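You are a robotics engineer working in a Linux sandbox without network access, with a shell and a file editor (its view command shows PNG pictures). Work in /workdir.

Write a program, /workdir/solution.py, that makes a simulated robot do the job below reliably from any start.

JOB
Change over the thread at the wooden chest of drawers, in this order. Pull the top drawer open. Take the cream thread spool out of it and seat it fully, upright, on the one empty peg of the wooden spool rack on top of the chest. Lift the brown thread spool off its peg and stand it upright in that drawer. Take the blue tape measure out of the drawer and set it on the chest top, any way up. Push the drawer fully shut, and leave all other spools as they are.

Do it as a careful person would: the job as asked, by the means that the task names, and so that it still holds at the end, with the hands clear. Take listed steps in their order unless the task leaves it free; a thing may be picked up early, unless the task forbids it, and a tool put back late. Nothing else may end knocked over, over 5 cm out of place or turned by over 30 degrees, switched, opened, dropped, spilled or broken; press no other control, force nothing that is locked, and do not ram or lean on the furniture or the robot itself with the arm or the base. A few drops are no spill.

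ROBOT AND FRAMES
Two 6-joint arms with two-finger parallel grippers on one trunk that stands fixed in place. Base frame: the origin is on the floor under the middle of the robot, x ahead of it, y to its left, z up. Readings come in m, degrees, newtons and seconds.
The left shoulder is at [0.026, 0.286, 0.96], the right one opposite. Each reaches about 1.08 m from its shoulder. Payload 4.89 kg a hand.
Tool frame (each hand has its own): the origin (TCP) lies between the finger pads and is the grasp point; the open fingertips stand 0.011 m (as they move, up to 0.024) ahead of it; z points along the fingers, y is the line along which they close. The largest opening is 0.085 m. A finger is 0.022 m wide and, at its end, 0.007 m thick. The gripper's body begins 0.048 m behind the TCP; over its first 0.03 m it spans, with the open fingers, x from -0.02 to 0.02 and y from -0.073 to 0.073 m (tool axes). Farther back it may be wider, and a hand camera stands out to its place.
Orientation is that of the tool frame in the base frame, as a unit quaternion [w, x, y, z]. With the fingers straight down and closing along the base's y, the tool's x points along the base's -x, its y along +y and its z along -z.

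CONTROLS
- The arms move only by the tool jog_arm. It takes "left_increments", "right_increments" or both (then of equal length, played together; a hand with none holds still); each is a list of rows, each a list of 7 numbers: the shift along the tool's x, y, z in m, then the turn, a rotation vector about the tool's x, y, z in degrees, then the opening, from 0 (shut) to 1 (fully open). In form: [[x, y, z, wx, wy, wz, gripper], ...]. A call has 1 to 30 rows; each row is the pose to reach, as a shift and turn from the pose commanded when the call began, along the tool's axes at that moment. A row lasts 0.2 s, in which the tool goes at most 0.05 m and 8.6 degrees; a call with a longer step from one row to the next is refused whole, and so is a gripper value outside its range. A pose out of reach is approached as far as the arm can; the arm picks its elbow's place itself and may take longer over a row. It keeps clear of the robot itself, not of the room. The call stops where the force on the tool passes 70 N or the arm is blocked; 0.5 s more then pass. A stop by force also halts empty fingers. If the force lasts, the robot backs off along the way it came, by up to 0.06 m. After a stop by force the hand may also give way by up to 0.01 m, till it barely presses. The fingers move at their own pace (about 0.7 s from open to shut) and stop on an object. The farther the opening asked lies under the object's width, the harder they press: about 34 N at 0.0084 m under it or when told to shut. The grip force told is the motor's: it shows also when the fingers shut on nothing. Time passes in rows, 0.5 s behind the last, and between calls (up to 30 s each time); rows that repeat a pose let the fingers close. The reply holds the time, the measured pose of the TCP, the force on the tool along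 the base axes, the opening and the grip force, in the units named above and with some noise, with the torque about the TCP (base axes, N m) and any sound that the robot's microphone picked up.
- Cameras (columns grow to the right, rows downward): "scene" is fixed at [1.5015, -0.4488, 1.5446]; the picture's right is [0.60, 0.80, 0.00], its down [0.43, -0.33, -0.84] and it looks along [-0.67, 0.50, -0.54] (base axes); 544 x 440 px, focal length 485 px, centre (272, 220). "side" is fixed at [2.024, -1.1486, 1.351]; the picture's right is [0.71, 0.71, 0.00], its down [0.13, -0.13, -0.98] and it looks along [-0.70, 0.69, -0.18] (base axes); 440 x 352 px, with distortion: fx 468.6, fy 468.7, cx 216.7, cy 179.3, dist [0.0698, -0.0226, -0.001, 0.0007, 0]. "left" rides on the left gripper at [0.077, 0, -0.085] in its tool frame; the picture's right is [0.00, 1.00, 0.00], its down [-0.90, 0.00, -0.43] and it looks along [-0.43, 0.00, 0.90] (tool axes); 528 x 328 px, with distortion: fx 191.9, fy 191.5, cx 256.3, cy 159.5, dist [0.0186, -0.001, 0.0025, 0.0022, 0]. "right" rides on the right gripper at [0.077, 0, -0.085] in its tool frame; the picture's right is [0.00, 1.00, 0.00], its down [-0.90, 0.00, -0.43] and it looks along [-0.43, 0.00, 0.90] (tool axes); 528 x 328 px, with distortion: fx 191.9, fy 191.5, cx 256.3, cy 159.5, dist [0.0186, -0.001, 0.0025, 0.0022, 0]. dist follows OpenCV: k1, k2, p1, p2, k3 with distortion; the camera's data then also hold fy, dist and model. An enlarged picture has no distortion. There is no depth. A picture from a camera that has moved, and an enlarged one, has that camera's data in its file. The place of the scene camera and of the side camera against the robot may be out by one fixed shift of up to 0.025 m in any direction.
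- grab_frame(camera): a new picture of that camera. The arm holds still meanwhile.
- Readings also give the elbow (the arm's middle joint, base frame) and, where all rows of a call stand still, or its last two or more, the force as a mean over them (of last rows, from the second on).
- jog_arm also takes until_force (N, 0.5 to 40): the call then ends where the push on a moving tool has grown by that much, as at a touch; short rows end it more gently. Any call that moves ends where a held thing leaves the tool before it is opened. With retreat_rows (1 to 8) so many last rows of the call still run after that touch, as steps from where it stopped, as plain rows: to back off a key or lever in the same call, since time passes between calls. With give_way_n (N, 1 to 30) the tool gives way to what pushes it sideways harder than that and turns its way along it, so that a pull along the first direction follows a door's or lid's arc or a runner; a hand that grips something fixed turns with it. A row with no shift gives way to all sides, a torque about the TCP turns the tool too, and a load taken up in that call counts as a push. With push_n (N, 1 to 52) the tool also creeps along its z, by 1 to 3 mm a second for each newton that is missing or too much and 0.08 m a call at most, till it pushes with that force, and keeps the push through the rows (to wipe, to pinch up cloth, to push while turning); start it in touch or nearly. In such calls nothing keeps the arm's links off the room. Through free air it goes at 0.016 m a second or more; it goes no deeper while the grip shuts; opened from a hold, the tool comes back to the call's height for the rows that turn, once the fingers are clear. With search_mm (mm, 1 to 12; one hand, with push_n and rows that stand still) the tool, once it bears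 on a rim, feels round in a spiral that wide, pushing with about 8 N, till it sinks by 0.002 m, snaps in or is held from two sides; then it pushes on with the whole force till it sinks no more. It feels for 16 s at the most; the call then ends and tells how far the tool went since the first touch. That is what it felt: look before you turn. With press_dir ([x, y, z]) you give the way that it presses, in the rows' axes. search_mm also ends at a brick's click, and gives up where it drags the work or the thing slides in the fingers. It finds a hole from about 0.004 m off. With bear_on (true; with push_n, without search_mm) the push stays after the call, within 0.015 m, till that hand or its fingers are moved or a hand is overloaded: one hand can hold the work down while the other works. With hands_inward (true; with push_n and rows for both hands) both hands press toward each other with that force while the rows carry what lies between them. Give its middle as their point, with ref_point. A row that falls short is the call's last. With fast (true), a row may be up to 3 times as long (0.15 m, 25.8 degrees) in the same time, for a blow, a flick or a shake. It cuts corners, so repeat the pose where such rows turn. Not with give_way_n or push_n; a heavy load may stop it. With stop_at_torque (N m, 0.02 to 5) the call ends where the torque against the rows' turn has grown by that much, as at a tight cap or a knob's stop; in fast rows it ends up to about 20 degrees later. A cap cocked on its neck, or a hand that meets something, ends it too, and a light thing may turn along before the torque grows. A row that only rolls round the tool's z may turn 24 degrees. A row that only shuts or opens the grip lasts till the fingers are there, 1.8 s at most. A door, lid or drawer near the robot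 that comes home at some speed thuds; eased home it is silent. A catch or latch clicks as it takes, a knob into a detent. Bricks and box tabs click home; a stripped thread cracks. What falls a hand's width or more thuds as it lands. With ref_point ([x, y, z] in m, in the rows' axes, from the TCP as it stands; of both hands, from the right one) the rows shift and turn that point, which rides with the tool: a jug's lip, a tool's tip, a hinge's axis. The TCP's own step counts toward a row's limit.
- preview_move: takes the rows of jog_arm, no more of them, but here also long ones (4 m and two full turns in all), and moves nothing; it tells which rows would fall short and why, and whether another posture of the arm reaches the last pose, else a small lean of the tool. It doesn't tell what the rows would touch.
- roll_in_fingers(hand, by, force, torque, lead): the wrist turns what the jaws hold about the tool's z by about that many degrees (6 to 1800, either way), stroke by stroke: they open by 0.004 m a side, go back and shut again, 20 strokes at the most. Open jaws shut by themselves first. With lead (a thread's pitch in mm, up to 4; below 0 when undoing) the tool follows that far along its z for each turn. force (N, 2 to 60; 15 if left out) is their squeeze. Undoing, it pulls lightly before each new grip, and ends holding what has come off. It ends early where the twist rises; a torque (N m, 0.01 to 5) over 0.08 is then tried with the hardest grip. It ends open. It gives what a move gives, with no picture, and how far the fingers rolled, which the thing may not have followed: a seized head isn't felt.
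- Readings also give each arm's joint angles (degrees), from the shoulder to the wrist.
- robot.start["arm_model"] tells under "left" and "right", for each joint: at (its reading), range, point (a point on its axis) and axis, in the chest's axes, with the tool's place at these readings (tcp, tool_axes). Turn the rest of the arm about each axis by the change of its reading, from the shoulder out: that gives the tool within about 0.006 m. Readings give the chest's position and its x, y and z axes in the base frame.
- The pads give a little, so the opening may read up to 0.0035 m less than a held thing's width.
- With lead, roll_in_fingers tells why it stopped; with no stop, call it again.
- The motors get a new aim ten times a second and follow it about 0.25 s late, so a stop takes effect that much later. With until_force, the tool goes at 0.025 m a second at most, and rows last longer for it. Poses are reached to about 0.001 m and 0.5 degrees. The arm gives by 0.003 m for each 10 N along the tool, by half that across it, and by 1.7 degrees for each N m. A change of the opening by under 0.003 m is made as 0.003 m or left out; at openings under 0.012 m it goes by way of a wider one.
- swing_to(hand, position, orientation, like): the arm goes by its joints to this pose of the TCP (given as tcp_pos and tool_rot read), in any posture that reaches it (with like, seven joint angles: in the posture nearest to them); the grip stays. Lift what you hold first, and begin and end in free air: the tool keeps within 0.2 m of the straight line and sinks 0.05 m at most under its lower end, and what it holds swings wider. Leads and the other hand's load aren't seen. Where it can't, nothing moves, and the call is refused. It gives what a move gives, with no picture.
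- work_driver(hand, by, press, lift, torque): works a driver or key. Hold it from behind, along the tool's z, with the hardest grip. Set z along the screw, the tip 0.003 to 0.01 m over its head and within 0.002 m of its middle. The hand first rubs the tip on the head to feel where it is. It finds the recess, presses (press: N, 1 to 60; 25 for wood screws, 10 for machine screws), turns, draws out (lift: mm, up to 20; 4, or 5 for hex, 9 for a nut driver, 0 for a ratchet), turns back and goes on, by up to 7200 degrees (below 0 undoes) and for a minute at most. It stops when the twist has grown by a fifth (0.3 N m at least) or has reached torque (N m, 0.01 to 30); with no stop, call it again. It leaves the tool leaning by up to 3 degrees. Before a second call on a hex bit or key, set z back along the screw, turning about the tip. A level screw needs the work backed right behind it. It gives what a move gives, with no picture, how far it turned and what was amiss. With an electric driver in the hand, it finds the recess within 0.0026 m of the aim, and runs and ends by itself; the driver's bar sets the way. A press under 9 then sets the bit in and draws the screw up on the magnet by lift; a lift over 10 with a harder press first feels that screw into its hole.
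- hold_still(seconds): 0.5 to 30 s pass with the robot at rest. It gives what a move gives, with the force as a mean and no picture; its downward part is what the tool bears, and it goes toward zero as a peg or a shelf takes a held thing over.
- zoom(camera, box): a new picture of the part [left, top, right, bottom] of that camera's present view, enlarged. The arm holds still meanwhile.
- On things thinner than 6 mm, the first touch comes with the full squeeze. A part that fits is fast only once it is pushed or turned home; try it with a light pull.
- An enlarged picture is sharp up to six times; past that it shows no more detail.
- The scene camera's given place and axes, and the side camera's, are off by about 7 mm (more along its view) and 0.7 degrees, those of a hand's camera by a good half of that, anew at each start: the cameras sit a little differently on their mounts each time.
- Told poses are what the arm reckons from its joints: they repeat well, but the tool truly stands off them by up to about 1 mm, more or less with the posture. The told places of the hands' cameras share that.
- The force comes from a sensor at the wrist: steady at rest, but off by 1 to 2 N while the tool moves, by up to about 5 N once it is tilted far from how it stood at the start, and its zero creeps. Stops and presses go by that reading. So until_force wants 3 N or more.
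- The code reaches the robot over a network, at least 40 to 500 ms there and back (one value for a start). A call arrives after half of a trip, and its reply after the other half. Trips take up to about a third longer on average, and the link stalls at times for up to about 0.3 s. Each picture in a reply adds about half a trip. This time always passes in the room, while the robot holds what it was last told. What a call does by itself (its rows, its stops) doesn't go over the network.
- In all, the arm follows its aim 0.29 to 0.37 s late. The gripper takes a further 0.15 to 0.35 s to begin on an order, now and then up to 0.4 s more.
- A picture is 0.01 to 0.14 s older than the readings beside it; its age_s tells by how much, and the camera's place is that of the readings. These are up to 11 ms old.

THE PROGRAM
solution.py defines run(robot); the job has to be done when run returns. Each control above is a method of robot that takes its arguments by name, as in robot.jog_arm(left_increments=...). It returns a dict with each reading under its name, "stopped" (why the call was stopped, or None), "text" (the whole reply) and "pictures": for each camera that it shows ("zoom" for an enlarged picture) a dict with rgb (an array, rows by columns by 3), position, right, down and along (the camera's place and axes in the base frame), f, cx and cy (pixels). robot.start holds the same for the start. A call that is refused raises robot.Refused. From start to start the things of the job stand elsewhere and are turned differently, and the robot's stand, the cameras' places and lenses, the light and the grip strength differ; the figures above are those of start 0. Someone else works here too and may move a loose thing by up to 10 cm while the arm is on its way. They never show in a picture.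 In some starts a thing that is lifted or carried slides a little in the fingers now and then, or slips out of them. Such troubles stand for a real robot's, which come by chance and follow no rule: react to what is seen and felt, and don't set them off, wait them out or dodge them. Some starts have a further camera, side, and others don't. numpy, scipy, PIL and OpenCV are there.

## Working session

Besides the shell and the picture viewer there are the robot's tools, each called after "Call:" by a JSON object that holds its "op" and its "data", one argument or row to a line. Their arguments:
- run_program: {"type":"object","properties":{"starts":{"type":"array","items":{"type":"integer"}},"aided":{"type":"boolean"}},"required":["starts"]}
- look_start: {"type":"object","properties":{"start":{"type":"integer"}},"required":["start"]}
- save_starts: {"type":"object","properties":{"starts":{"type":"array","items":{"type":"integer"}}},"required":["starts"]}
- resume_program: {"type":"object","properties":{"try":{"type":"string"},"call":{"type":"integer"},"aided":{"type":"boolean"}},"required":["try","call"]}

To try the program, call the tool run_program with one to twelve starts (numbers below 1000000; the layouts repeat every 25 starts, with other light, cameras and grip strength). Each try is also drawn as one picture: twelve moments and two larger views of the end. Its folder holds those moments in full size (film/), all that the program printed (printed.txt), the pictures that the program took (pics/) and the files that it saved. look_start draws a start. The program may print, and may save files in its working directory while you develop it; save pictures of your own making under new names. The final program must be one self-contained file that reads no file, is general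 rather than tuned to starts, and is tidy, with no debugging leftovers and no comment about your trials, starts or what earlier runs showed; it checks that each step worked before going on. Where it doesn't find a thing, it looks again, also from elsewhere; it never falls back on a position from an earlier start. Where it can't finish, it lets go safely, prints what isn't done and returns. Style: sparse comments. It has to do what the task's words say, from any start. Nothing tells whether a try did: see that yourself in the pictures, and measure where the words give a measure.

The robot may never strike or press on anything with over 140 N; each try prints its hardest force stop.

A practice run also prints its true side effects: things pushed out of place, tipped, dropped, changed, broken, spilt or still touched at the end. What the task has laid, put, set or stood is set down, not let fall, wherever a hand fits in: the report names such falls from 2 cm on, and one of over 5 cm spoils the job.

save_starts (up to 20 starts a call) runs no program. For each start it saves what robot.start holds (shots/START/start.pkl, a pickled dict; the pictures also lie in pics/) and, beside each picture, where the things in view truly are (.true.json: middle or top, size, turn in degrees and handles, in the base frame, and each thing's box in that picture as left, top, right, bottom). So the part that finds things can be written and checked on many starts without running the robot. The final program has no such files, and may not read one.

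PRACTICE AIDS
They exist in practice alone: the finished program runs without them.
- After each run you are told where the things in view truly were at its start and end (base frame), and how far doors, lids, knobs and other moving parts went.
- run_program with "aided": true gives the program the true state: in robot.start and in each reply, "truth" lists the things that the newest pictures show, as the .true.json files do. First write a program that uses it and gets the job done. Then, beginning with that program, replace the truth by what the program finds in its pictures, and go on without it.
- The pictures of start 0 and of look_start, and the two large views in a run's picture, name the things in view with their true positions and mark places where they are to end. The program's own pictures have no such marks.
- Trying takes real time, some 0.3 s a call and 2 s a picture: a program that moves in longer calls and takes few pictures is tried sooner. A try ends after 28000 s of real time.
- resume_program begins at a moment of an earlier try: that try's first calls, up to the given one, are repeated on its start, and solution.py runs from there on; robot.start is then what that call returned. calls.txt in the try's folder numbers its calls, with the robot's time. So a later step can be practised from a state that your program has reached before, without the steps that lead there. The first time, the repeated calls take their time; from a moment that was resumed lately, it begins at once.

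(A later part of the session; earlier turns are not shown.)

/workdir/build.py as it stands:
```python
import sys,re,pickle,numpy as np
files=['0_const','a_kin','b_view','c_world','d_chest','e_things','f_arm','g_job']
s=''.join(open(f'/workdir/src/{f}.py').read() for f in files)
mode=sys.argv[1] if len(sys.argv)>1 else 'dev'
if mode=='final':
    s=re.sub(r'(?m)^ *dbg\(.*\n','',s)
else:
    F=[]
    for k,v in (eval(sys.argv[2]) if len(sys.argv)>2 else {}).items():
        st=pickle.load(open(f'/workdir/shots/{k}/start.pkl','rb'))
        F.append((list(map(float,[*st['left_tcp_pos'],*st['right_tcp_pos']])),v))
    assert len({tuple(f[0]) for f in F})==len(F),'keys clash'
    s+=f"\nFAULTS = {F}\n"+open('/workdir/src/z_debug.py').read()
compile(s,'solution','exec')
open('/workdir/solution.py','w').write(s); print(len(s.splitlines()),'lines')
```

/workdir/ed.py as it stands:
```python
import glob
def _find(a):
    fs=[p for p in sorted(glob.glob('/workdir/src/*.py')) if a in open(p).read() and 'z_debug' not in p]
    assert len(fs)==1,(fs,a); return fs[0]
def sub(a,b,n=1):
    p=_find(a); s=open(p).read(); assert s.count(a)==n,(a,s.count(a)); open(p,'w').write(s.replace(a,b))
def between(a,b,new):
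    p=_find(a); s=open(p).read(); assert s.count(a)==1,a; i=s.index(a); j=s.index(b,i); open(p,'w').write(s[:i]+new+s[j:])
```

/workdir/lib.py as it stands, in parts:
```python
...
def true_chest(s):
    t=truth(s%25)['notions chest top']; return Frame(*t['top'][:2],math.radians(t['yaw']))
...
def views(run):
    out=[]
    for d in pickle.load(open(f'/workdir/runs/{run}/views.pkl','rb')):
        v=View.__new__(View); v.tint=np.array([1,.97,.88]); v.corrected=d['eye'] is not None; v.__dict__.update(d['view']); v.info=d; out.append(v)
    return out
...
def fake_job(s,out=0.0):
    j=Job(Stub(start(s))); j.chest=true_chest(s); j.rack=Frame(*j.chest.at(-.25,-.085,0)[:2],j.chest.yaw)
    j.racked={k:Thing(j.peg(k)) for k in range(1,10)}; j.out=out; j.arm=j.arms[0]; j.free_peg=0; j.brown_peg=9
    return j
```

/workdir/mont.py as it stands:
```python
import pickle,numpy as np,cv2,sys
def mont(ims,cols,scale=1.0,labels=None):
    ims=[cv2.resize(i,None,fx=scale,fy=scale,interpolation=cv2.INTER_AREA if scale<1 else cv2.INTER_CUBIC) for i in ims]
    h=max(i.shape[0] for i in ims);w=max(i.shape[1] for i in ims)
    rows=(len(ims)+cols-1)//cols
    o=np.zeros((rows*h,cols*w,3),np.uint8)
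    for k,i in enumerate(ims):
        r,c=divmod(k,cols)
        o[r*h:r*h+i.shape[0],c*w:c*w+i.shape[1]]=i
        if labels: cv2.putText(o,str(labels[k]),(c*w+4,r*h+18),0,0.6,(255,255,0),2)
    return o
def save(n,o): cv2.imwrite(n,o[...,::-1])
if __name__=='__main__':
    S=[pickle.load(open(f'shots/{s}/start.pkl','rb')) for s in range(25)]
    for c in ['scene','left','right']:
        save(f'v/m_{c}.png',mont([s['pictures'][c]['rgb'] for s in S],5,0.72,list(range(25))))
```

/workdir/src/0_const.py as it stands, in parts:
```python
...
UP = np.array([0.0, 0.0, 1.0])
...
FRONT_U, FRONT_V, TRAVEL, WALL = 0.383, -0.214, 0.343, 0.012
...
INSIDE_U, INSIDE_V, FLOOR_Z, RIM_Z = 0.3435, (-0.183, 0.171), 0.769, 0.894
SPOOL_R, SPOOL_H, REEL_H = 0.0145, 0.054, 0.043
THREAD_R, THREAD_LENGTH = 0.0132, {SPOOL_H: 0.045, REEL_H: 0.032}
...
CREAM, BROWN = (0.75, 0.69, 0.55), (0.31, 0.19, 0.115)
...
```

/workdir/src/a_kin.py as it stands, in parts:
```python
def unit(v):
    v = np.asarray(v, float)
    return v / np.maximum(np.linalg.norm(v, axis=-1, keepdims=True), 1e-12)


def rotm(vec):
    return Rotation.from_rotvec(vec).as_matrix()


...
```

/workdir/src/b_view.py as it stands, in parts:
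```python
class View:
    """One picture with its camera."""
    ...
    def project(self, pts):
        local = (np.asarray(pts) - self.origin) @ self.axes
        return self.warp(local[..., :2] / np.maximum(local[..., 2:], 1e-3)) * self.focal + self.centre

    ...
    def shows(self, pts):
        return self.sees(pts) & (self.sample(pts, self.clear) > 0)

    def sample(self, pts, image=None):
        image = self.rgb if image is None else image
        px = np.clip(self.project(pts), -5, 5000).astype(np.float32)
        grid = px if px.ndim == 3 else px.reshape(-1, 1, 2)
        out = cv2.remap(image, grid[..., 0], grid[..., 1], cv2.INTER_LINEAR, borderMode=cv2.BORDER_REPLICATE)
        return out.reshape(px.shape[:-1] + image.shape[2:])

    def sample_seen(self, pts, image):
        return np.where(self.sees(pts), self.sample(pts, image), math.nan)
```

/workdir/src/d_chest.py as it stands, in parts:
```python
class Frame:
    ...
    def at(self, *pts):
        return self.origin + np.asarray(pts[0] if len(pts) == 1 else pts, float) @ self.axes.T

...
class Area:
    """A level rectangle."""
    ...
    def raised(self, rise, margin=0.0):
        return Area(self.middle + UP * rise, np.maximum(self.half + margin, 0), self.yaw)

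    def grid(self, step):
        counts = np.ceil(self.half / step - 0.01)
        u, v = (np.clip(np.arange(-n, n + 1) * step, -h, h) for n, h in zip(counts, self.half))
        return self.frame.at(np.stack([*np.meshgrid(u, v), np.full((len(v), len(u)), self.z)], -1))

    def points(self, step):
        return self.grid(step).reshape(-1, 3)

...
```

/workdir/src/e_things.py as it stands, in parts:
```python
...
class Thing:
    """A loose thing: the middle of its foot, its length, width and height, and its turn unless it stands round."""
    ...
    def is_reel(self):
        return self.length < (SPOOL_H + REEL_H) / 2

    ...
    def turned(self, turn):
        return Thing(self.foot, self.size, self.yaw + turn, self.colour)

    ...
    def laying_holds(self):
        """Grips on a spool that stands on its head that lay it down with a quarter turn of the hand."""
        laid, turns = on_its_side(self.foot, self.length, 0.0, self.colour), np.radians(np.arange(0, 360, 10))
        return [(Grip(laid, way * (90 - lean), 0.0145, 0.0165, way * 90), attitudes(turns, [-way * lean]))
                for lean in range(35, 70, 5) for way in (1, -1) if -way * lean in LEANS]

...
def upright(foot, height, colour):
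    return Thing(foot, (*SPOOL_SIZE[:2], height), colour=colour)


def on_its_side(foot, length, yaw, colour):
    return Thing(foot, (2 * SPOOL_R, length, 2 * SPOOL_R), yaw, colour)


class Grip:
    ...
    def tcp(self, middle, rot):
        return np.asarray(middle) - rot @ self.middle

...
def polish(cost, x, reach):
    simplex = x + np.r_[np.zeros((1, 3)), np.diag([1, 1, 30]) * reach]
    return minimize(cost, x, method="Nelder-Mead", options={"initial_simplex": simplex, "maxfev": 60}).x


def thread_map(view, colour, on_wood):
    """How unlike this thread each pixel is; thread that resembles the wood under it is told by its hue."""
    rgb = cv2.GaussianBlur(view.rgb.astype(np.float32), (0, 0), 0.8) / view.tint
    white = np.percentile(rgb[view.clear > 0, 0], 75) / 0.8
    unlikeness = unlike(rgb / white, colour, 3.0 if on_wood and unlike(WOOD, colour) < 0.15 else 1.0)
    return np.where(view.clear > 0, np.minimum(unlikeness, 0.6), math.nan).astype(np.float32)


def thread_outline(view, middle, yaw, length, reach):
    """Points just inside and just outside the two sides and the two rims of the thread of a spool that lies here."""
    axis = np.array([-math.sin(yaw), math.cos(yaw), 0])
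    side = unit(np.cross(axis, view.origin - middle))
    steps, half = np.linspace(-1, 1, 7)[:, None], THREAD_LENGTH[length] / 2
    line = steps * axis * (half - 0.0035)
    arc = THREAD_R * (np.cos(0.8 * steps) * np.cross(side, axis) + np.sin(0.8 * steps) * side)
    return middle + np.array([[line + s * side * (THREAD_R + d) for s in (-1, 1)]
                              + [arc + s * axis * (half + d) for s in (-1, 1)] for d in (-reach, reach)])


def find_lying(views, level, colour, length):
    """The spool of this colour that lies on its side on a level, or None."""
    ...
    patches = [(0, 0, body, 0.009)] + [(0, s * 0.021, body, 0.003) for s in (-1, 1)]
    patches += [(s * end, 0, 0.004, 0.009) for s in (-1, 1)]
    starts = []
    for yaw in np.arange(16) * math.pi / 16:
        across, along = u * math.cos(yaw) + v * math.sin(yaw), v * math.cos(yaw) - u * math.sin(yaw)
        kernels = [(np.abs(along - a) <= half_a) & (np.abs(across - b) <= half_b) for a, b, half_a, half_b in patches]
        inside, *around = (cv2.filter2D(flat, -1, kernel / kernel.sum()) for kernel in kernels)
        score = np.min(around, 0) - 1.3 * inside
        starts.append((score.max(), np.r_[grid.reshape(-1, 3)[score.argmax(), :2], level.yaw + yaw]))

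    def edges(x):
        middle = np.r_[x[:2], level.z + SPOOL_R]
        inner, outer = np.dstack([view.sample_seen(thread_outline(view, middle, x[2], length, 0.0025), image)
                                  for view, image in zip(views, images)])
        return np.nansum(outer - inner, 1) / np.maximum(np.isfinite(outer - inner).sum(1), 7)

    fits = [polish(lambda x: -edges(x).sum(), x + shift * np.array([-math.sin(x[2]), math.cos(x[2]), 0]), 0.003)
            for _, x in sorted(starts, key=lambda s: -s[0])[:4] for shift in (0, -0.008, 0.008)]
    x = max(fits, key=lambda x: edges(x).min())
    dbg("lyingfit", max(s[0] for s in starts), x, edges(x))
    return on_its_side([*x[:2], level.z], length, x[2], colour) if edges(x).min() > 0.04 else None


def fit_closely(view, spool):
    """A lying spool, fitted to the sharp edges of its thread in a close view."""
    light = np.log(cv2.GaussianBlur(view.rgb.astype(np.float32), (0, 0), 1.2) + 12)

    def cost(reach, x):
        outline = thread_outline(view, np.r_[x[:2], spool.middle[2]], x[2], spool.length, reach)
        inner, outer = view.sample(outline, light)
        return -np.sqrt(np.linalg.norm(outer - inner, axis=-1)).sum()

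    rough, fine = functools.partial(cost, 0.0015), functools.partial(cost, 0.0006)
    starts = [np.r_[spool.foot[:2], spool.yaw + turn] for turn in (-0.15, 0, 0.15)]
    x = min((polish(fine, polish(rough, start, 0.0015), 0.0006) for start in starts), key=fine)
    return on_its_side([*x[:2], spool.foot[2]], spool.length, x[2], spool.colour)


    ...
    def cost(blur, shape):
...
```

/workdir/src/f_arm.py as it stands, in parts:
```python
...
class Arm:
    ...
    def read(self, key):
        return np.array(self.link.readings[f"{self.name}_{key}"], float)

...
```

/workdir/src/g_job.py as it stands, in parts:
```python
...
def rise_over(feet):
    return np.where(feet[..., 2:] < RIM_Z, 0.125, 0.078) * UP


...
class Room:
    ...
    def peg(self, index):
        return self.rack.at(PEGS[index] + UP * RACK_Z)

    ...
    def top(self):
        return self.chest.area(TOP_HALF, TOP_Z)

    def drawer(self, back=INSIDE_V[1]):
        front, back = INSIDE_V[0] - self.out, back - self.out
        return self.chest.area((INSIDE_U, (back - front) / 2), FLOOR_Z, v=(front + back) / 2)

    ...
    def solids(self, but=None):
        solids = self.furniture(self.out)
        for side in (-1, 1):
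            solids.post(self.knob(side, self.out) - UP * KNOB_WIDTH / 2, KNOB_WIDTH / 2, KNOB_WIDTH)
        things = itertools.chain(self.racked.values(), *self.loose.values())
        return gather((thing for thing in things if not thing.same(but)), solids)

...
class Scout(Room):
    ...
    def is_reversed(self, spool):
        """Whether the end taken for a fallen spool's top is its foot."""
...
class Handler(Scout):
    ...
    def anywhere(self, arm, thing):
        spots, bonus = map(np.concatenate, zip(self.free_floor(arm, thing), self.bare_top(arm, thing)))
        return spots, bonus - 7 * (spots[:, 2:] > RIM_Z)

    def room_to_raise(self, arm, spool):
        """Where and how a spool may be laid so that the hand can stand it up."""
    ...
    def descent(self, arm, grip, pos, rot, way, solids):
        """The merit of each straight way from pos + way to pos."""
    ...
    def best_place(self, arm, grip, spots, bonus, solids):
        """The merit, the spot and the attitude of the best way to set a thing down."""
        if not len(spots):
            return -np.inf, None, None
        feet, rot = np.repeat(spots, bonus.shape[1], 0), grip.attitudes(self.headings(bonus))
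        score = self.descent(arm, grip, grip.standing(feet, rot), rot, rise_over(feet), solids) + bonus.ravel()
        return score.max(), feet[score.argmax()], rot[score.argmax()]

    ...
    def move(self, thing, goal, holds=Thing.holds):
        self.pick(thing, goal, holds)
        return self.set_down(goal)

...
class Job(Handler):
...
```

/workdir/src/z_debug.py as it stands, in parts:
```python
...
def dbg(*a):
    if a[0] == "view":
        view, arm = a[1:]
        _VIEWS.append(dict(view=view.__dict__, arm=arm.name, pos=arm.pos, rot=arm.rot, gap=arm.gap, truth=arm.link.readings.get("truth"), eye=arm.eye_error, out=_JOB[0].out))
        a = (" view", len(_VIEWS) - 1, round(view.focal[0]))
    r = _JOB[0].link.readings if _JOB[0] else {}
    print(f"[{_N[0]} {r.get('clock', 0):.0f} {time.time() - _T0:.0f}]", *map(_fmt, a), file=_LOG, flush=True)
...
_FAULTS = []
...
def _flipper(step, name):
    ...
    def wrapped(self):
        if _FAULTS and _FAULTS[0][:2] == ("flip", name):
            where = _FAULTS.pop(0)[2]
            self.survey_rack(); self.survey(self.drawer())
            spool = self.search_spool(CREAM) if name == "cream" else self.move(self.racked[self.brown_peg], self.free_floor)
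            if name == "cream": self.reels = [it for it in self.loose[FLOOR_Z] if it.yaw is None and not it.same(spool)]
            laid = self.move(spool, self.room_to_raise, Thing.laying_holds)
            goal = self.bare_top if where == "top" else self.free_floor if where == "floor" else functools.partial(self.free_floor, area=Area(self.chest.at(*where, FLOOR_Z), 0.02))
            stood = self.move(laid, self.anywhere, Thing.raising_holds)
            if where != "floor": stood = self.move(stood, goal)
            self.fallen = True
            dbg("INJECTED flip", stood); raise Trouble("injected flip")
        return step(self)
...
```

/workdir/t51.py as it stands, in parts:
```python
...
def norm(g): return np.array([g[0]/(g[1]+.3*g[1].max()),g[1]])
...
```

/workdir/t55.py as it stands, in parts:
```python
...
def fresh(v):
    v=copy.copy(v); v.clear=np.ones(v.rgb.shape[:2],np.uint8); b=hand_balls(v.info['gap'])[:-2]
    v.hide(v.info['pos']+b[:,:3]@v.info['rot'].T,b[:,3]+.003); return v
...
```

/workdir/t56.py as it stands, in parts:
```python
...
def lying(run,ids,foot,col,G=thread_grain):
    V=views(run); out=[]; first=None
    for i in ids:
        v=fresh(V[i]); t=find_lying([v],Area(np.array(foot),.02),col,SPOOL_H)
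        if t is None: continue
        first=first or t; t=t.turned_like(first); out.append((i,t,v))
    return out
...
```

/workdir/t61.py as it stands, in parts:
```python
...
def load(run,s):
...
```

View /workdir/v/a.png

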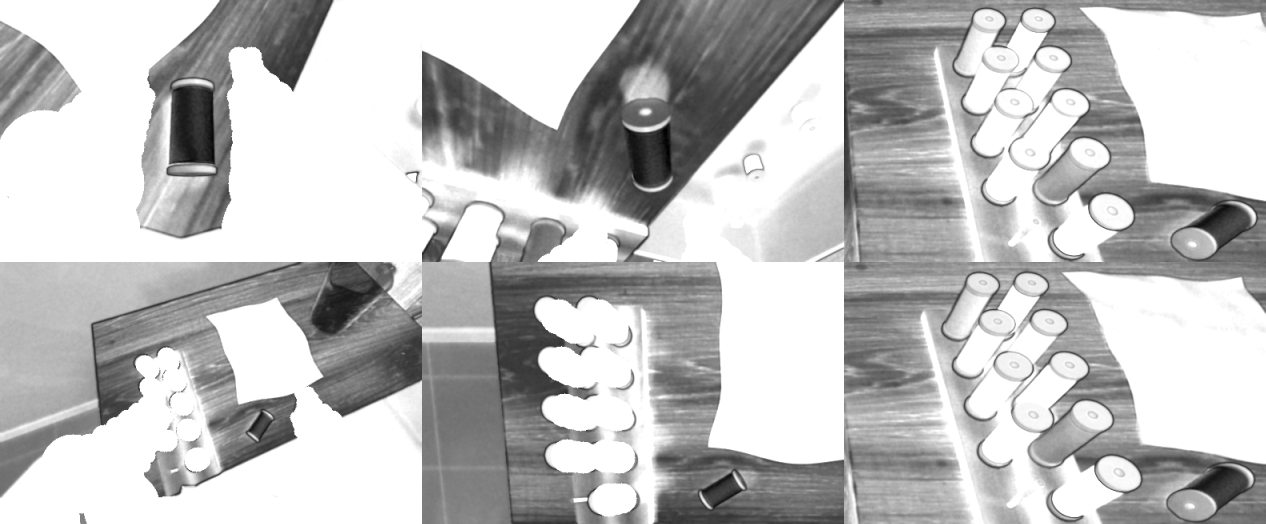

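```bash
cd /workdir; cat > mk_lying.py <<'EOF'
from lib import *
import re,os
cases=[]
num=r'[-\d.e+]+'
def things(l):
    out=[]
    for m in re.finditer(r'T\(\[([^\]]*)\],h([\d.]+)(?:,yaw([-\d.]+))?(?:,c\[([^\]]*)\])?\)',l):
        out.append((np.array(m[1].split(),float),float(m[2]),m[3] and math.radians(float(m[3])),m[4] and np.array(m[4].split(),float)))
    return out
for f in sorted(glob.glob('runs/0*/log.txt')):
    run=f.split('/')[1]
    if int(run[:3])<19: continue
    L=open(f).read().splitlines()
    if not any('lyingfit' in l for l in L): continue
    V=views(run); s=int(run.split('start')[1]); chest=true_chest(s)
    last=[];groups=[];cur=[]
    for k,l in enumerate(L):
        m=re.search(r' view (\d+)',l)
        if m: last.append(int(m[1]))
        if '] hidden' in l: cur+=last[-2:]
        if '] survey' in l: groups.append(cur); cur=[]
        if 'lyingfit' in l:
            nxt=L[k+1]; T=things(nxt)
            if re.search(r'\] (ends|again|placed) ',nxt) and T:
                col=CREAM if T[0][3][1]>0.4 else BROWN
                ref=T[1] if len(T)>1 else T[0]
                cases.append(dict(run=run,views=[V[last[-1]]],area=Area(T[0][0],0.02 if ' ends ' in nxt else 0.06),col=col,ref=(ref[0],ref[2]),kind='one'))
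            else:
                fut=next((things(x)[0] for x in L[k+1:] if re.search(r'\] (ends|again) ',x) and things(x) and things(x)[0][1]<0.03),None)
                if run=='035_start2': fut=(np.array([0.7902,0.1998,0.95]),0.029,math.radians(165.5),np.array(CREAM))
                if fut is None: continue
                vs=[V[i] for i in groups[-1]]; j=fake_job(s%25,vs[0].info['out']); 
                ontop=np.mean([v.origin[2] for v in vs])>1.25
                level=j.top() if ontop else j.drawer()
                here=abs(fut[0][2]-level.z)<0.02
                cases.append(dict(run=run,views=vs,area=level,col=CREAM if fut[3][1]>0.4 else BROWN,ref=(fut[0],fut[2]) if here else None,kind='survey'))
for c in cases:
    c['views']=[{k:v for k,v in v.__dict__.items() if k!='info'} for v in c['views']]; a=c['area']; c['area']=(a.middle,a.half,a.yaw)
pickle.dump(cases,open('lying.pkl','wb')); print(len(cases))
EOF
python3 mk_lying.py; cat > ck_lying.py <<'EOF'
from lib import *
import lib,sys
last=[None]
def dbg2(*a): last[0]=a
lib.dbg=dbg2
C=pickle.load(open('lying.pkl','rb')); t0=time.time(); good=[];bad=0;neg=[]
for n,c in enumerate(C):
    vs=[]
    for d in c['views']:
        v=View.__new__(View); v.__dict__.update(d); vs.append(v)
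    r=find_lying(vs,Area(*c['area']),c['col'],SPOOL_H); e=last[0][-1]
    if c['ref'] is None: ok=r is None; neg.append(e.min())
    else:
        ok=r is not None and np.linalg.norm(r.foot-c['ref'][0])<0.005 and abs(math.sin(r.yaw-c['ref'][1]))<0.17
        if ok: good.append(e.min())
    if not ok: bad+=1; print(n,c['run'],c['kind'],'cream' if c['col'][1]>.4 else 'brown',c['area'][0][2],c['ref'] and (c['ref'][0],round(math.degrees(c['ref'][1])%180)),r and (r.foot,round(math.degrees(r.yaw)%180)),e.round(2))
print('bad',bad,'of',len(C),'lowest good',np.sort(good)[:8].round(3),'neg',np.round(neg,3),time.time()-t0)
EOF
python3 ck_lying.py
```

```text
140
0 019_start25 survey brown 0.769 (array([ 0.8159, -0.0879,  0.769 ]), 49) None [0. 0. 0. 0.]
1 019_start25 one brown 0.769 (array([ 0.8161, -0.0884,  0.769 ]), 48) None [0.2  0.   0.22 0.  ]
2 019_start25 one brown 0.769 (array([ 0.8474, -0.1033,  0.769 ]), 30) None [0. 0. 0. 0.]
3 019_start25 survey brown 0.769 (array([ 0.847 , -0.1026,  0.769 ]), 32) None [0.   0.02 0.   0.02]
4 019_start25 one brown 0.769 (array([ 0.8473, -0.1036,  0.769 ]), 30) None [0. 0. 0. 0.]
5 019_start25 one brown 0.769 (array([ 0.8472, -0.0439,  0.769 ]), 174) None [0. 0. 0. 0.]
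6 019_start25 survey brown 0.769 (array([ 0.8416, -0.0435,  0.769 ]), 136) None [0. 0. 0. 0.]
7 019_start25 one brown 0.769 (array([ 0.8485, -0.0422,  0.769 ]), 15) None [0. 0. 0. 0.]
8 019_start25 one brown 0.769 (array([ 0.8484, -0.0421,  0.769 ]), 15) None [0. 0. 0. 0.]
9 019_start25 survey brown 0.769 (array([ 0.8466, -0.0438,  0.769 ]), 32) None [0. 0. 0. 0.]
10 019_start25 one brown 0.769 (array([ 0.8473, -0.0448,  0.769 ]), 31) None [0. 0. 0. 0.]
11 019_start25 one brown 0.769 (array([ 0.8551, -0.0995,  0.769 ]), 30) None [0. 0. 0. 0.]
12 019_start25 survey brown 0.769 (array([ 0.8553, -0.0995,  0.769 ]), 31) None [0. 0. 0. 0.]
14 019_start25 survey brown 0.769 (array([ 0.8553, -0.0995,  0.769 ]), 31) None [0.   0.   0.   0.01]
15 019_start25 one brown 0.769 (array([ 0.8553, -0.1004,  0.769 ]), 30) None [0. 0. 0. 0.]
16 019_start25 one brown 0.769 (array([ 0.851, -0.043,  0.769]), 16) None [0.   0.   0.01 0.  ]
17 019_start25 one brown 0.769 (array([ 0.8517, -0.0436,  0.769 ]), 16) None [0.   0.08 0.   0.  ]
47 021_start30 one cream 0.769 (array([ 0.8679, -0.1074,  0.769 ]), 166) (array([ 0.8687, -0.1072,  0.769 ]), 176) [0.09 0.25 0.12 0.1 ]
48 021_start30 one cream 0.769 (array([ 0.869 , -0.1145,  0.769 ]), 172) (array([ 0.8734, -0.1112,  0.769 ]), 179) [0.16 0.24 0.09 0.11]
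49 021_start30 one cream 0.769 (array([ 0.8691, -0.1104,  0.769 ]), 155) (array([ 0.8715, -0.1102,  0.769 ]), 169) [0.29 0.07 0.23 0.1 ]
119 035_start2 one cream 0.95 (array([0.7904, 0.1981, 0.95  ]), 162) (array([0.8674, 0.1437, 0.95  ]), 173) [0.04 0.1  0.06 0.06]
121 035_start2 survey cream 0.95 (array([0.7902, 0.1998, 0.95  ]), 166) None [0.02 0.02 0.04 0.07]
123 035_start2 survey cream 0.95 (array([0.7902, 0.1998, 0.95  ]), 166) None [0.03 0.14 0.1  0.  ]
129 035_start2 survey cream 0.95 (array([0.7902, 0.1998, 0.95  ]), 166) None [0.04 0.16 0.05 0.04]
bad 24 of 140 lowest good [0.075 0.103 0.109 0.112 0.113 0.116 0.117 0.12 ] neg [0.017 0.    0.    0.    0.    0.001 0.   ] 212.36619782447815
```

```bash
cd /workdir; grep -m2 -A1 lyingfit runs/019_start25/log.txt | cut -c1-200; python3 - <<'EOF'
import pickle
C=pickle.load(open('/workdir/lying.pkl','rb'))
C=[c for c in C if c['run']!='019_start25']
pickle.dump(C,open('/workdir/lying.pkl','wb'))
EOF
cat > e17.py <<'EOF'
from ed import *
sub('''        starts.append((score.max(), np.r_[grid.reshape(-1, 3)[score.argmax(), :2], level.yaw + yaw]))
''','''        peaks, axis = score == cv2.dilate(score, np.ones((11, 11))), level.frame.axes @ rotm(UP * yaw)[:, 1]
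        starts += [np.r_[(point + shift * axis)[:2], level.yaw + yaw]
                   for point in grid[peaks][np.argsort(-score[peaks])[:6]] for shift in (0, -0.008, 0.008)]
''')
between('''    fits = [polish(lambda x: -edges(x).sum(), x + shift''','''    return on_its_side([*x[:2], level.z]''','''    def cost(x):
        return -np.sqrt(np.maximum(edges(x), 0) + 0.02).sum()

    x = max((polish(cost, start, 0.003) for start in sorted(starts, key=cost)[:12]), key=lambda x: edges(x).min())
    dbg("lyingfit", x, edges(x))
''')
EOF
python3 e17.py; python3 ck_lying.py
```

```text
[135 357 716] lyingfit 0.2670 [ 0.8159 -0.0879  0.8497] [0.2628 0.311  0.2484 0.3159]
[135 357 716] fell [ 0.8556 -0.0907  0.9308] T([ 0.8159 -0.0879  0.769 ],h0.0290,yaw48.7,c[0.24 0.18 0.31])
--
[138 374 744] lyingfit 0.2673 [ 0.8161 -0.0884  0.8427] [0.3469 0.3654 0.1892 0.4248]
[138 374 744] again T([ 0.8159 -0.0879  0.769 ],h0.0290,yaw48.7,c[0.24 0.18 0.31]) T([ 0.8161 -0.0884  0.769 ],h0.0290,yaw48.3,c[0.24 0.18 0.31])
30 021_start30 one cream 0.769 (array([ 0.869 , -0.1145,  0.769 ]), 172) (array([ 0.8732, -0.1114,  0.769 ]), 178) [0.14 0.25 0.09 0.12]
31 021_start30 one cream 0.769 (array([ 0.8691, -0.1104,  0.769 ]), 155) (array([ 0.8757, -0.1075,  0.769 ]), 4) [0.11 0.17 0.1  0.11]
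47 022_start25 one brown 0.769 (array([ 0.8378, -0.0816,  0.769 ]), 136) (array([ 0.8353, -0.0746,  0.769 ]), 104) [0.15 0.2  0.27 0.15]
101 035_start2 one cream 0.95 (array([0.7904, 0.1981, 0.95  ]), 162) (array([0.785 , 0.2095, 0.95  ]), 66) [0.18 0.1  0.09 0.17]
105 035_start2 survey cream 0.95 (array([0.7902, 0.1998, 0.95  ]), 166) (array([0.8115, 0.1672, 0.95  ]), 100) [0.16 0.1  0.06 0.05]
bad 5 of 122 lowest good [0.072 0.089 0.091 0.093 0.105 0.112 0.112 0.117] neg [0.    0.002 0.001 0.002 0.004 0.001] 251.66169834136963
```

```bash
cd /workdir; cat > t77.py <<'EOF'
from lib import *
import sys
C=pickle.load(open('lying.pkl','rb'))
ims=[];L=[]
for n in map(int,sys.argv[1:]):
    c=C[n]; vs=[]
    for d in c['views']:
        v=View.__new__(View); v.__dict__.update(d); vs.append(v)
    r=find_lying(vs,Area(*c['area']),c['col'],SPOOL_H)
    p=c['ref'][0]+UP*SPOOL_R
    for v in [v for v in vs if v.shows(p[None])[0]][:3]:
        cc=v.project(p); rad=int(0.06*v.focal[0]/np.linalg.norm(p-v.origin)); k=150/rad
        for im in (v.rgb.astype(np.uint8),np.repeat((np.nan_to_num(thread_map(v,c['col'],p[2]>RIM_Z),nan=0.6)/0.6*255).astype(np.uint8)[...,None],3,2)):
            im=cv2.resize(cv2.getRectSubPix(im,(2*rad,2*rad),(float(cc[0]),float(cc[1]))),(300,300),interpolation=cv2.INTER_CUBIC)
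            for (mid,yaw),col in (((p,c['ref'][1]),(0,200,0)),((r.middle,r.yaw) if r else (p,0),(255,0,0))):
                for q in v.project(thread_outline(v,mid,yaw,SPOOL_H,0)[0].reshape(-1,3)): cv2.circle(im,((q-cc)*k+150).astype(int).tolist(),2,col,-1)
            ims.append(im);L.append(n)
save('v/a.png',mont(ims,4,1,L))
EOF
python3 t77.py 30 31 47 101 105
```

```text
(no output)
```

View /workdir/v/a.png

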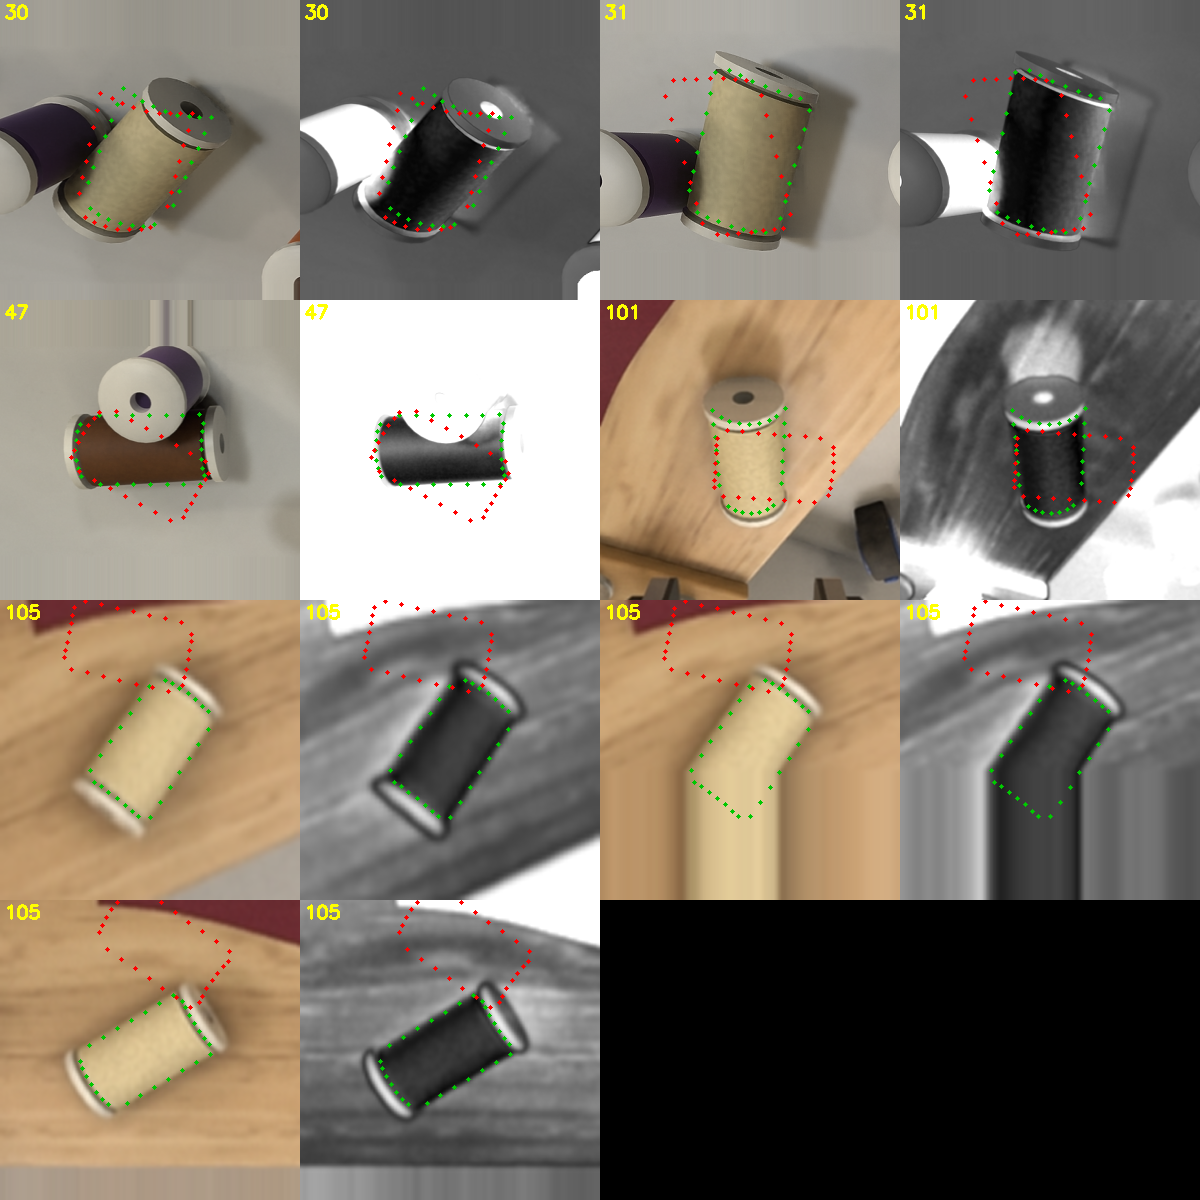

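```bash
cd /workdir; cat > e18.py <<'EOF'
from ed import *
between('''        return np.nansum(outer - inner, 1) / np.maximum''','''    return on_its_side([*x[:2], level.z]''','''        contrast = np.tanh(3 * (outer - inner) / (outer + inner + 0.1))
        return np.nansum(contrast, 1) / np.maximum(np.isfinite(contrast).sum(1), 7)

    def cost(x):
        return np.exp(-2 * edges(x)).sum()

    x = min((polish(cost, start, 0.003) for start in sorted(starts, key=cost)[:12]), key=cost)
    dbg("lyingfit", x, edges(x))
''')
sub('if edges(x).min() > 0.04 else None','if edges(x).min() > 0.25 else None')
EOF
python3 e18.py; python3 ck_lying.py
```

```text
30 021_start30 one cream 0.769 (array([ 0.869 , -0.1145,  0.769 ]), 172) (array([ 0.8717, -0.1084,  0.769 ]), 160) [0.79 0.46 0.47 0.66]
73 022_start31 one brown 0.95 (array([0.834 , 0.2256, 0.95  ]), 44) (array([0.8385, 0.2325, 0.95  ]), 13) [0.43 0.51 0.71 0.64]
105 035_start2 survey cream 0.95 (array([0.7902, 0.1998, 0.95  ]), 166) None [0.09 0.44 0.23 0.81]
bad 3 of 122 lowest good [0.26  0.409 0.444 0.449 0.485 0.539 0.543 0.577] neg [-0.     0.     0.     0.     0.006  0.   ] 228.96908020973206
```

```bash
cd /workdir; python3 t77.py 30 73; cat > t78.py <<'EOF'
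from lib import *
C=pickle.load(open('lying.pkl','rb'))
for n in (73,105):
    c=C[n]; vs=[]
    for d in c['views']:
        v=View.__new__(View); v.__dict__.update(d); vs.append(v)
    p=c['ref'][0]+UP*SPOOL_R
    for v in vs:
        im=thread_map(v,c['col'],True)
        inner,outer=v.sample_seen(thread_outline(v,p,c['ref'][1],SPOOL_H,0.0025),im)
        print(n,v.origin,v.corrected,np.nanmean(np.tanh(3*(outer-inner)/(outer+inner+0.1)),1).round(2),np.isfinite(outer-inner).sum(1))
EOF
python3 t78.py 2>/dev/null
```

```text
73 [0.9437 0.3364 1.1886] True [0.88 0.94 0.9  0.88] [7 7 7 7]
105 [0.8167 0.2564 1.351 ] True [0.93 0.79 0.88 0.84] [7 7 7 7]
105 [0.8167 0.2564 1.351 ] True [0.93 0.82  nan 0.87] [6 3 0 7]
105 [0.7246 0.1173 1.3519] True [0.94 0.88 0.89 0.91] [7 7 7 7]
105 [0.7246 0.1173 1.3519] True [nan nan nan nan] [0 0 0 0]
105 [0.8381 0.0031 1.3519] True [ 0.05  0.     nan -0.14] [5 2 0 7]
105 [0.8381 0.0031 1.3519] True [ 0.03  0.     nan -0.19] [5 2 0 7]
```

View /workdir/v/a.png

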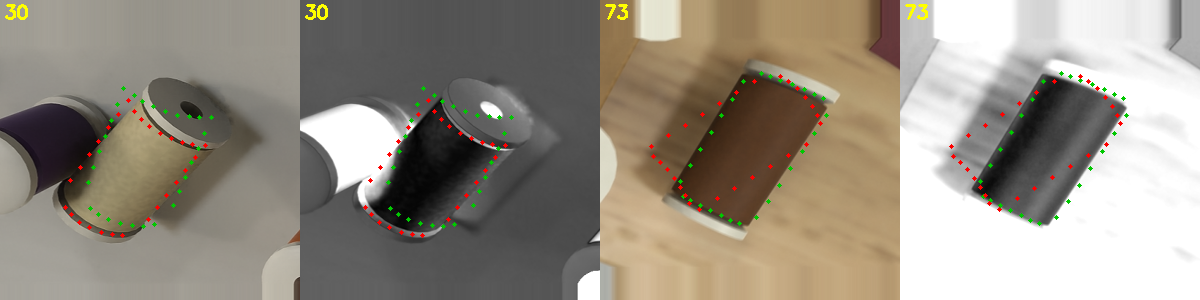

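```bash
cd /workdir; cat > e19.py <<'EOF'
from ed import *
sub('''        grid = px if px.ndim == 3 else px.reshape(-1, 1, 2)
''','''        grid = px.reshape(-1, px.shape[-2], 2)
''')
between('def thread_outline(view, middle, yaw, length, reach):','def fit_closely','''def thread_outline(view, middles, yaw, length, reach):
    """Points just inside and just outside the two sides and the two rims of the thread of spools that lie here."""
    axis = np.array([-math.sin(yaw), math.cos(yaw), 0])
    side = unit(np.cross(axis, view.origin - middles))
    steps, half = np.linspace(-1, 1, 7)[:, None, None], THREAD_LENGTH[length] / 2
    line = steps * axis * (half - 0.0035)
    arc = THREAD_R * (np.cos(0.8 * steps) * np.cross(side, axis) + np.sin(0.8 * steps) * side)
    return middles + np.array([[line + s * side * (THREAD_R + d) for s in (-1, 1)]
                               + [arc + s * axis * (half + d) for s in (-1, 1)] for d in (-reach, reach)])


def find_lying(views, level, colour, length):
    """The spool of this colour that lies on its side on a level, or None."""
    maps = [(view, thread_map(view, colour, level.z > RIM_Z)) for view in views]
    spots = level.raised(SPOOL_R, 0.01).points(0.004)
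    spots = spots[np.argsort(np.fmin.reduce([view.sample_seen(spots, image) for view, image in maps]))[:2000]]

    def edges(middles, yaw, reach):
        inner, outer = np.concatenate([view.sample_seen(thread_outline(view, middles, yaw, length, reach), image)
                                       for view, image in maps], 2)
        contrast = np.tanh(3 * (outer - inner) / (outer + inner + 0.1))
        return np.nansum(contrast, 1) / np.maximum(np.isfinite(contrast).sum(1), 7)

    def fine_edges(x):
        return edges(np.r_[x[:2], level.z + SPOOL_R], x[2], 0.0025)

    def cost(x):
        return np.exp(-2 * fine_edges(x)).sum()

    starts = [np.r_[spots[np.exp(-2 * edges(spots, yaw, 0.0035)).sum(0).argmin(), :2], yaw]
              for yaw in np.arange(16) * math.pi / 16]
    x = min((polish(cost, start, 0.003) for start in sorted(starts, key=cost)[:5]), key=cost)
    dbg("lyingfit", x, fine_edges(x).ravel())
    return on_its_side([*x[:2], level.z], length, x[2], colour) if fine_edges(x).min() > 0.25 else None


''')
EOF
python3 e19.py; python3 ck_lying.py
```

```text
bad 0 of 122 lowest good [0.26  0.409 0.427 0.448 0.455 0.463 0.49  0.518] neg [ 0.     0.016 -0.011  0.008  0.023  0.   ] 223.39130210876465
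```

```bash
cd /workdir; cat > t79.py <<'EOF'
from lib import *
import lib,re
last=[None]
def dbg2(*a): last[0]=a
lib.dbg=dbg2
C=pickle.load(open('lying.pkl','rb'))
for n in (29,30,31):
    c=C[n]; vs=[]
    for d in c['views']:
        v=View.__new__(View); v.__dict__.update(d); vs.append(v)
    find_lying(vs,Area(*c['area']),c['col'],SPOOL_H); print(n,c['ref'],last[0])
for f in sorted(glob.glob('runs/03[25]*/log.txt'))[::2]:
    run=f.split('/')[1]; L=open(f).read().splitlines(); V=views(run); s=int(run.split('start')[1])
    lastv=[];groups=[];cur=[]
    for l in L:
        m=re.search(r' view (\d+)',l)
        if m: lastv.append(int(m[1]))
        if '] hidden' in l: cur+=lastv[-2:]
        if '] survey' in l: groups.append(cur); cur=[]
    for g in groups[:2]:
        vs=[V[i] for i in g]; j=fake_job(s%25,vs[0].info['out']); ontop=np.mean([v.origin[2] for v in vs])>1.25
        out=[]
        for col in (CREAM,BROWN):
            find_lying(vs,j.top() if ontop else j.drawer(),col,SPOOL_H); out.append(last[0][-1].round(2))
        print(run,ontop,*out)
EOF
python3 t79.py
```

```text
29 (array([ 0.8679, -0.1074,  0.769 ]), 2.90248254606657) ('lyingfit', array([ 0.8702, -0.1082,  2.8571]), array([0.7188, 0.6552, 0.6873, 0.8395]))
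30 (array([ 0.869 , -0.1145,  0.769 ]), 3.000220984178253) ('lyingfit', array([ 0.8707, -0.1112,  2.8561]), array([0.673 , 0.427 , 0.8099, 0.5764]))
31 (array([ 0.8691, -0.1104,  0.769 ]), 2.7035150113392166) ('lyingfit', array([ 0.8713, -0.1094,  2.7985]), array([0.6749, 0.4547, 0.7512, 0.629 ]))
032_start157 False [0.13 0.   0.01 0.31] [0.08 0.01 0.16 0.03]
032_start159 False [0.14 0.01 0.   0.26] [-0.01  0.08  0.12  0.01]
032_start161 False [ 0.35 -0.01  0.04  0.21] [0.13 0.01 0.23 0.  ]
032_start161 False [0.37 0.01 0.05 0.2 ] [0.01 0.07 0.   0.18]
032_start163 False [0.01 0.36 0.06 0.37] [0.02 0.09 0.31 0.  ]
032_start165 False [ 0.03 -0.01  0.02  0.56] [-0.    0.07  0.04  0.  ]
032_start165 False [ 0.24  0.   -0.01  0.26] [0.   0.05 0.   0.14]
032_start167 False [ 0.09  0.49 -0.01  0.  ] [0.   0.09 0.   0.03]
035_start0 False [0.31 0.15 0.03 0.21] [0.06 0.01 0.18 0.  ]
035_start0 False [ 0.02  0.49  0.02 -0.  ] [0.   0.05 0.   0.17]
035_start2 False [0.47 0.03 0.   0.03] [0.   0.06 0.14 0.01]
035_start2 False [0.37 0.11 0.19 0.02] [0.19 0.   0.   0.06]
035_start4 False [0.04 0.11 0.02 0.29] [-0.    0.07  0.11  0.02]
035_start4 False [ 0.3  -0.    0.23  0.01] [0.   0.1  0.09 0.03]
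```

```bash
cd /workdir; sed -i 's/fine_edges(x).min() > 0.25/fine_edges(x).min() > 0.2/' src/e_things.py; cat > t80.py <<'EOF'
from lib import *
import lib,sys
last=[None]
def dbg2(*a): last[0]=a
lib.dbg=dbg2
s=int(sys.argv[1]); run=sys.argv[2]
V=views(run)
j=fake_job(s,TRAVEL); j.racked={k:Thing(j.peg(k)) for k in range(0,9)}
j.overviews=[v for v in V if v.focal[0]<200 and v.corrected][:3] or V[:1]
j.overviews=[V[0]]+j.overviews
j.fresh['rack']=j.overviews
for a in j.arms: a.eye_error=np.zeros(6)
reels=[upright(j.chest.at(u,-0.399,FLOOR_Z),REEL_H,(.5,.5,.5)) for u in (-.2,-.1,0,.1,.2)]
for u,v in ((-.24,-.27),(-.3,-.455),(-.24,-.3155),(-.227,-.446),(-.1,-.3),(0,-.3),(.1,-.31),(-.15,-.47)):
    sp=upright(j.chest.at(u,v,FLOOR_Z),SPOOL_H,BROWN); j.loose[FLOOR_Z]=reels+[sp]
    out=[]
    for arm in j.arms:
        so=j.solids(sp); best=[]
        for g,rot in sp.laying_holds():
            sc=j.descent(arm,g,g.tcp(sp.middle,rot),rot,rise_over(sp.foot),so); best.append(sc.max())
        out.append(np.round(best,0))
    print((u,v),*out)
laid=sp.laying_holds()[0][0].thing
for arm in j.arms:
    spots,bonus=j.anywhere(arm,laid); s2,b2=j.room_to_raise(arm,laid)
    print(arm.name,'any',np.round([j.best_place(arm,g,spots,bonus,j.solids(sp))[0] for g,_ in sp.laying_holds()]),'raise',np.round([j.best_place(arm,g,s2,b2,j.solids(sp))[0] for g,_ in sp.laying_holds()]),np.isfinite(b2).sum(1))
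print([g.lean for g,_ in sp.laying_holds()])
EOF
python3 t80.py 5 035_start5; python3 t80.py 4 035_start4
```

```text
(-0.24, -0.27) [-inf -inf -inf -inf -12. -inf  -9. -inf -inf -inf -inf] [ -3.  -3.  -3.  -3.  -4.  -3.  -4.  -4.  -4. -inf -inf]
(-0.3, -0.455) [-inf -inf -inf -inf -inf -inf -inf -inf -inf -inf -inf] [ -4.  -3.  -4.  -3.  -4.  -3. -inf -inf -inf -inf -inf]
(-0.24, -0.3155) [ -4.  -4.  -5. -12.  -6. -19. -inf -inf -inf -inf -inf] [ -3.  -3.  -3.  -3.  -4.  -4.  -4.  -9. -inf -inf -inf]
(-0.227, -0.446) [-inf -inf -inf -inf -inf -inf -inf -inf -inf -inf -inf] [ -4.  -4.  -6.  -6. -inf -inf -inf -inf -inf -inf -inf]
(-0.1, -0.3) [-inf -inf -inf -inf -inf -inf -inf -inf -inf -inf -inf] [ -5.  -5.  -5.  -5. -inf -inf -inf -inf -inf -inf -inf]
(0, -0.3) [-inf -inf -inf -inf -inf -inf -inf -inf -inf -inf -inf] [-inf -inf -inf -inf -inf -inf -inf -inf -inf -inf -inf]
(0.1, -0.31) [-inf -inf -inf -inf -inf -inf -inf -inf -inf -inf -inf] [-inf -inf -inf -inf -inf -inf -inf -inf -inf -inf -inf]
(-0.15, -0.47) [-inf -inf -inf -inf -inf -inf -inf -inf -inf -inf -inf] [ -3.  -3.  -4.  -4. -13. -13. -inf -inf -inf -inf -inf]
left any [-11. -12. -11. -11. -10. -10.  -9.  -9.  -8.  -7.  -6.] raise [-20. -20. -19. -19. -18. -18. -17. -18. -17. -16. -15.] [ 0  0  1  0  0  0  0  0  0  0  1  0  0  0 13 11 12 16 12 16 15 12 16  9  7 13  7  5]
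right any [-12. -11. -11. -11.  -6.  -7.  -5.  -6.  -5.  -4.  -3.] raise [-inf -inf -inf -inf -inf -inf -inf -inf -inf -inf -inf] [4 6 4 6 5 4 2 3 0 0 2 0 0 0 6 5 4 1 3 0 0 4 1 0 0 0 0 0]
[55, -55, 50, -50, 45, -45, 40, -40, -35, -30, -25]
(-0.24, -0.27) [ -4.  -4. -10. -10. -inf -inf -inf -inf -inf -inf -inf] [-inf -inf -inf -inf -inf -inf -inf -inf -inf -inf -inf]
(-0.3, -0.455) [ -4.  -4.  -4.  -4.  -8.  -8. -inf -inf -inf -inf -inf] [-inf -inf -inf -inf -inf -inf -inf -inf -inf -inf -inf]
(-0.24, -0.3155) [ -4.  -4.  -6.  -6.  -8.  -8. -14. -14. -inf -inf -inf] [-inf -inf -inf -inf -inf -inf -inf -inf -inf -inf -inf]
(-0.227, -0.446) [ -4.  -4.  -5.  -5.  -7. -19. -inf -inf -inf -inf -inf] [-inf -inf -inf -inf -inf -inf -inf -inf -inf -inf -inf]
(-0.1, -0.3) [ -3.  -3.  -3.  -3.  -3.  -3.  -4.  -3.  -5. -inf -inf] [-inf -inf -inf -inf -12. -12. -inf  -6. -inf -inf -inf]
(0, -0.3) [-3. -3. -3. -3. -3. -3. -4. -3. -3. -4. -5.] [-inf -inf -inf -inf  -8.  -8. -16.  -6. -inf -inf -inf]
(0.1, -0.31) [-3. -3. -3. -3. -3. -3. -4. -3. -3. -3. -3.] [ -3.  -3.  -4.  -4.  -8.  -8. -inf -inf -inf -inf -inf]
(-0.15, -0.47) [ -3.  -3.  -3.  -3.  -4.  -3.  -9.  -5. -inf -inf -inf] [-inf -inf -inf -inf -inf -inf -inf -inf -inf -inf -inf]
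left any [ -8. -12.  -7. -11.  -6.  -6.  -5.  -6.  -5.  -4.  -3.] raise [-19. -19. -18. -18. -17. -17. -16. -16. -16. -15. -14.] [ 3  5  5  7  4  5  5 10  5  2  6 10  6  7  3  5  3  7  9  3 15  0 13  1 18  1  0  0]
right any [ -8. -11.  -7. -11.  -6.  -6.  -5.  -5.  -4.  -4.  -3.] raise [-inf -inf -inf -inf -inf -inf -inf -inf -inf -inf -inf] [ 5  6  5  7  7  7  6  4  6  4  8  1  6  1 10  9  9  8  8  0  6  0  0  0  2  5  0  0]
[55, -55, 50, -50, 45, -45, 40, -40, -35, -30, -25]
```

```bash
cd /workdir; cat > e20.py <<'EOF'
from ed import *
between('''    def stand_up(self, spool):''','''class Job(Handler):''','''    def lay_down(self, spool):
        try:
            return self.move(spool, self.anywhere, Thing.laying_holds)
        except OutOfReach:
            return self.move(self.move(spool, self.free_floor), self.anywhere, Thing.laying_holds)

    def stand_up(self, spool):
        """Stands a fallen spool on its foot; it is first laid elsewhere if it is on its head or the hand lacks room."""
        if not spool.lying:
            if not self.fallen or spool.is_reel() or not self.is_reversed(spool):
                return spool
            spool = self.lay_down(spool)
        spool = spool.turned(math.pi * self.is_reversed(spool))
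        try:
            return self.move(spool, self.anywhere, Thing.raising_holds)
        except OutOfReach:
            spool = self.move(spool, self.room_to_raise)
        return self.move(spool.turned(math.pi * self.is_reversed(spool)), self.anywhere, Thing.raising_holds)


''')
EOF
python3 e20.py; python3 - <<'EOF'
p='/workdir/src/z_debug.py'; s=open(p).read()
i=s.index('            laid = self.move(spool, self.room_to_raise, Thing.laying_holds)'); j=s.index('            self.fallen = True')
s=s[:i]+'''            spot = lambda *_: (self.chest.at(*where)[None], np.zeros((1, 24)))
            if how == "lie":
                stood = self.move(self.lay_down(spool), spot)
            else:
                laid = self.lay_down(spool)
                try: stood = self.move(laid, self.anywhere, Thing.raising_holds)
                except OutOfReach: stood = self.move(self.move(laid, self.room_to_raise), self.anywhere, Thing.raising_holds)
                if where: stood = self.move(stood, spot)
'''+s[j:]
s=s.replace('where = _FAULTS.pop(0)[2]','how, where = _FAULTS.pop(0)[2:]')
open(p,'w').write(s)
EOF
python3 build.py dev "{13:[('flip','cream','lie',(-0.15,-0.18,0.95))],6:[('flip','cream','lie',(-0.35,-0.15,0.95))],2:[('flip','cream','head',(-0.1,-0.18,0.95))],5:[('flip','brown','head',(0,-0.3,0.769))],11:[('flip','brown','head',None)],9:[('flip','cream','lie',(0.0,0.0,0.951))]}"
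```

```text
1931 lines
```

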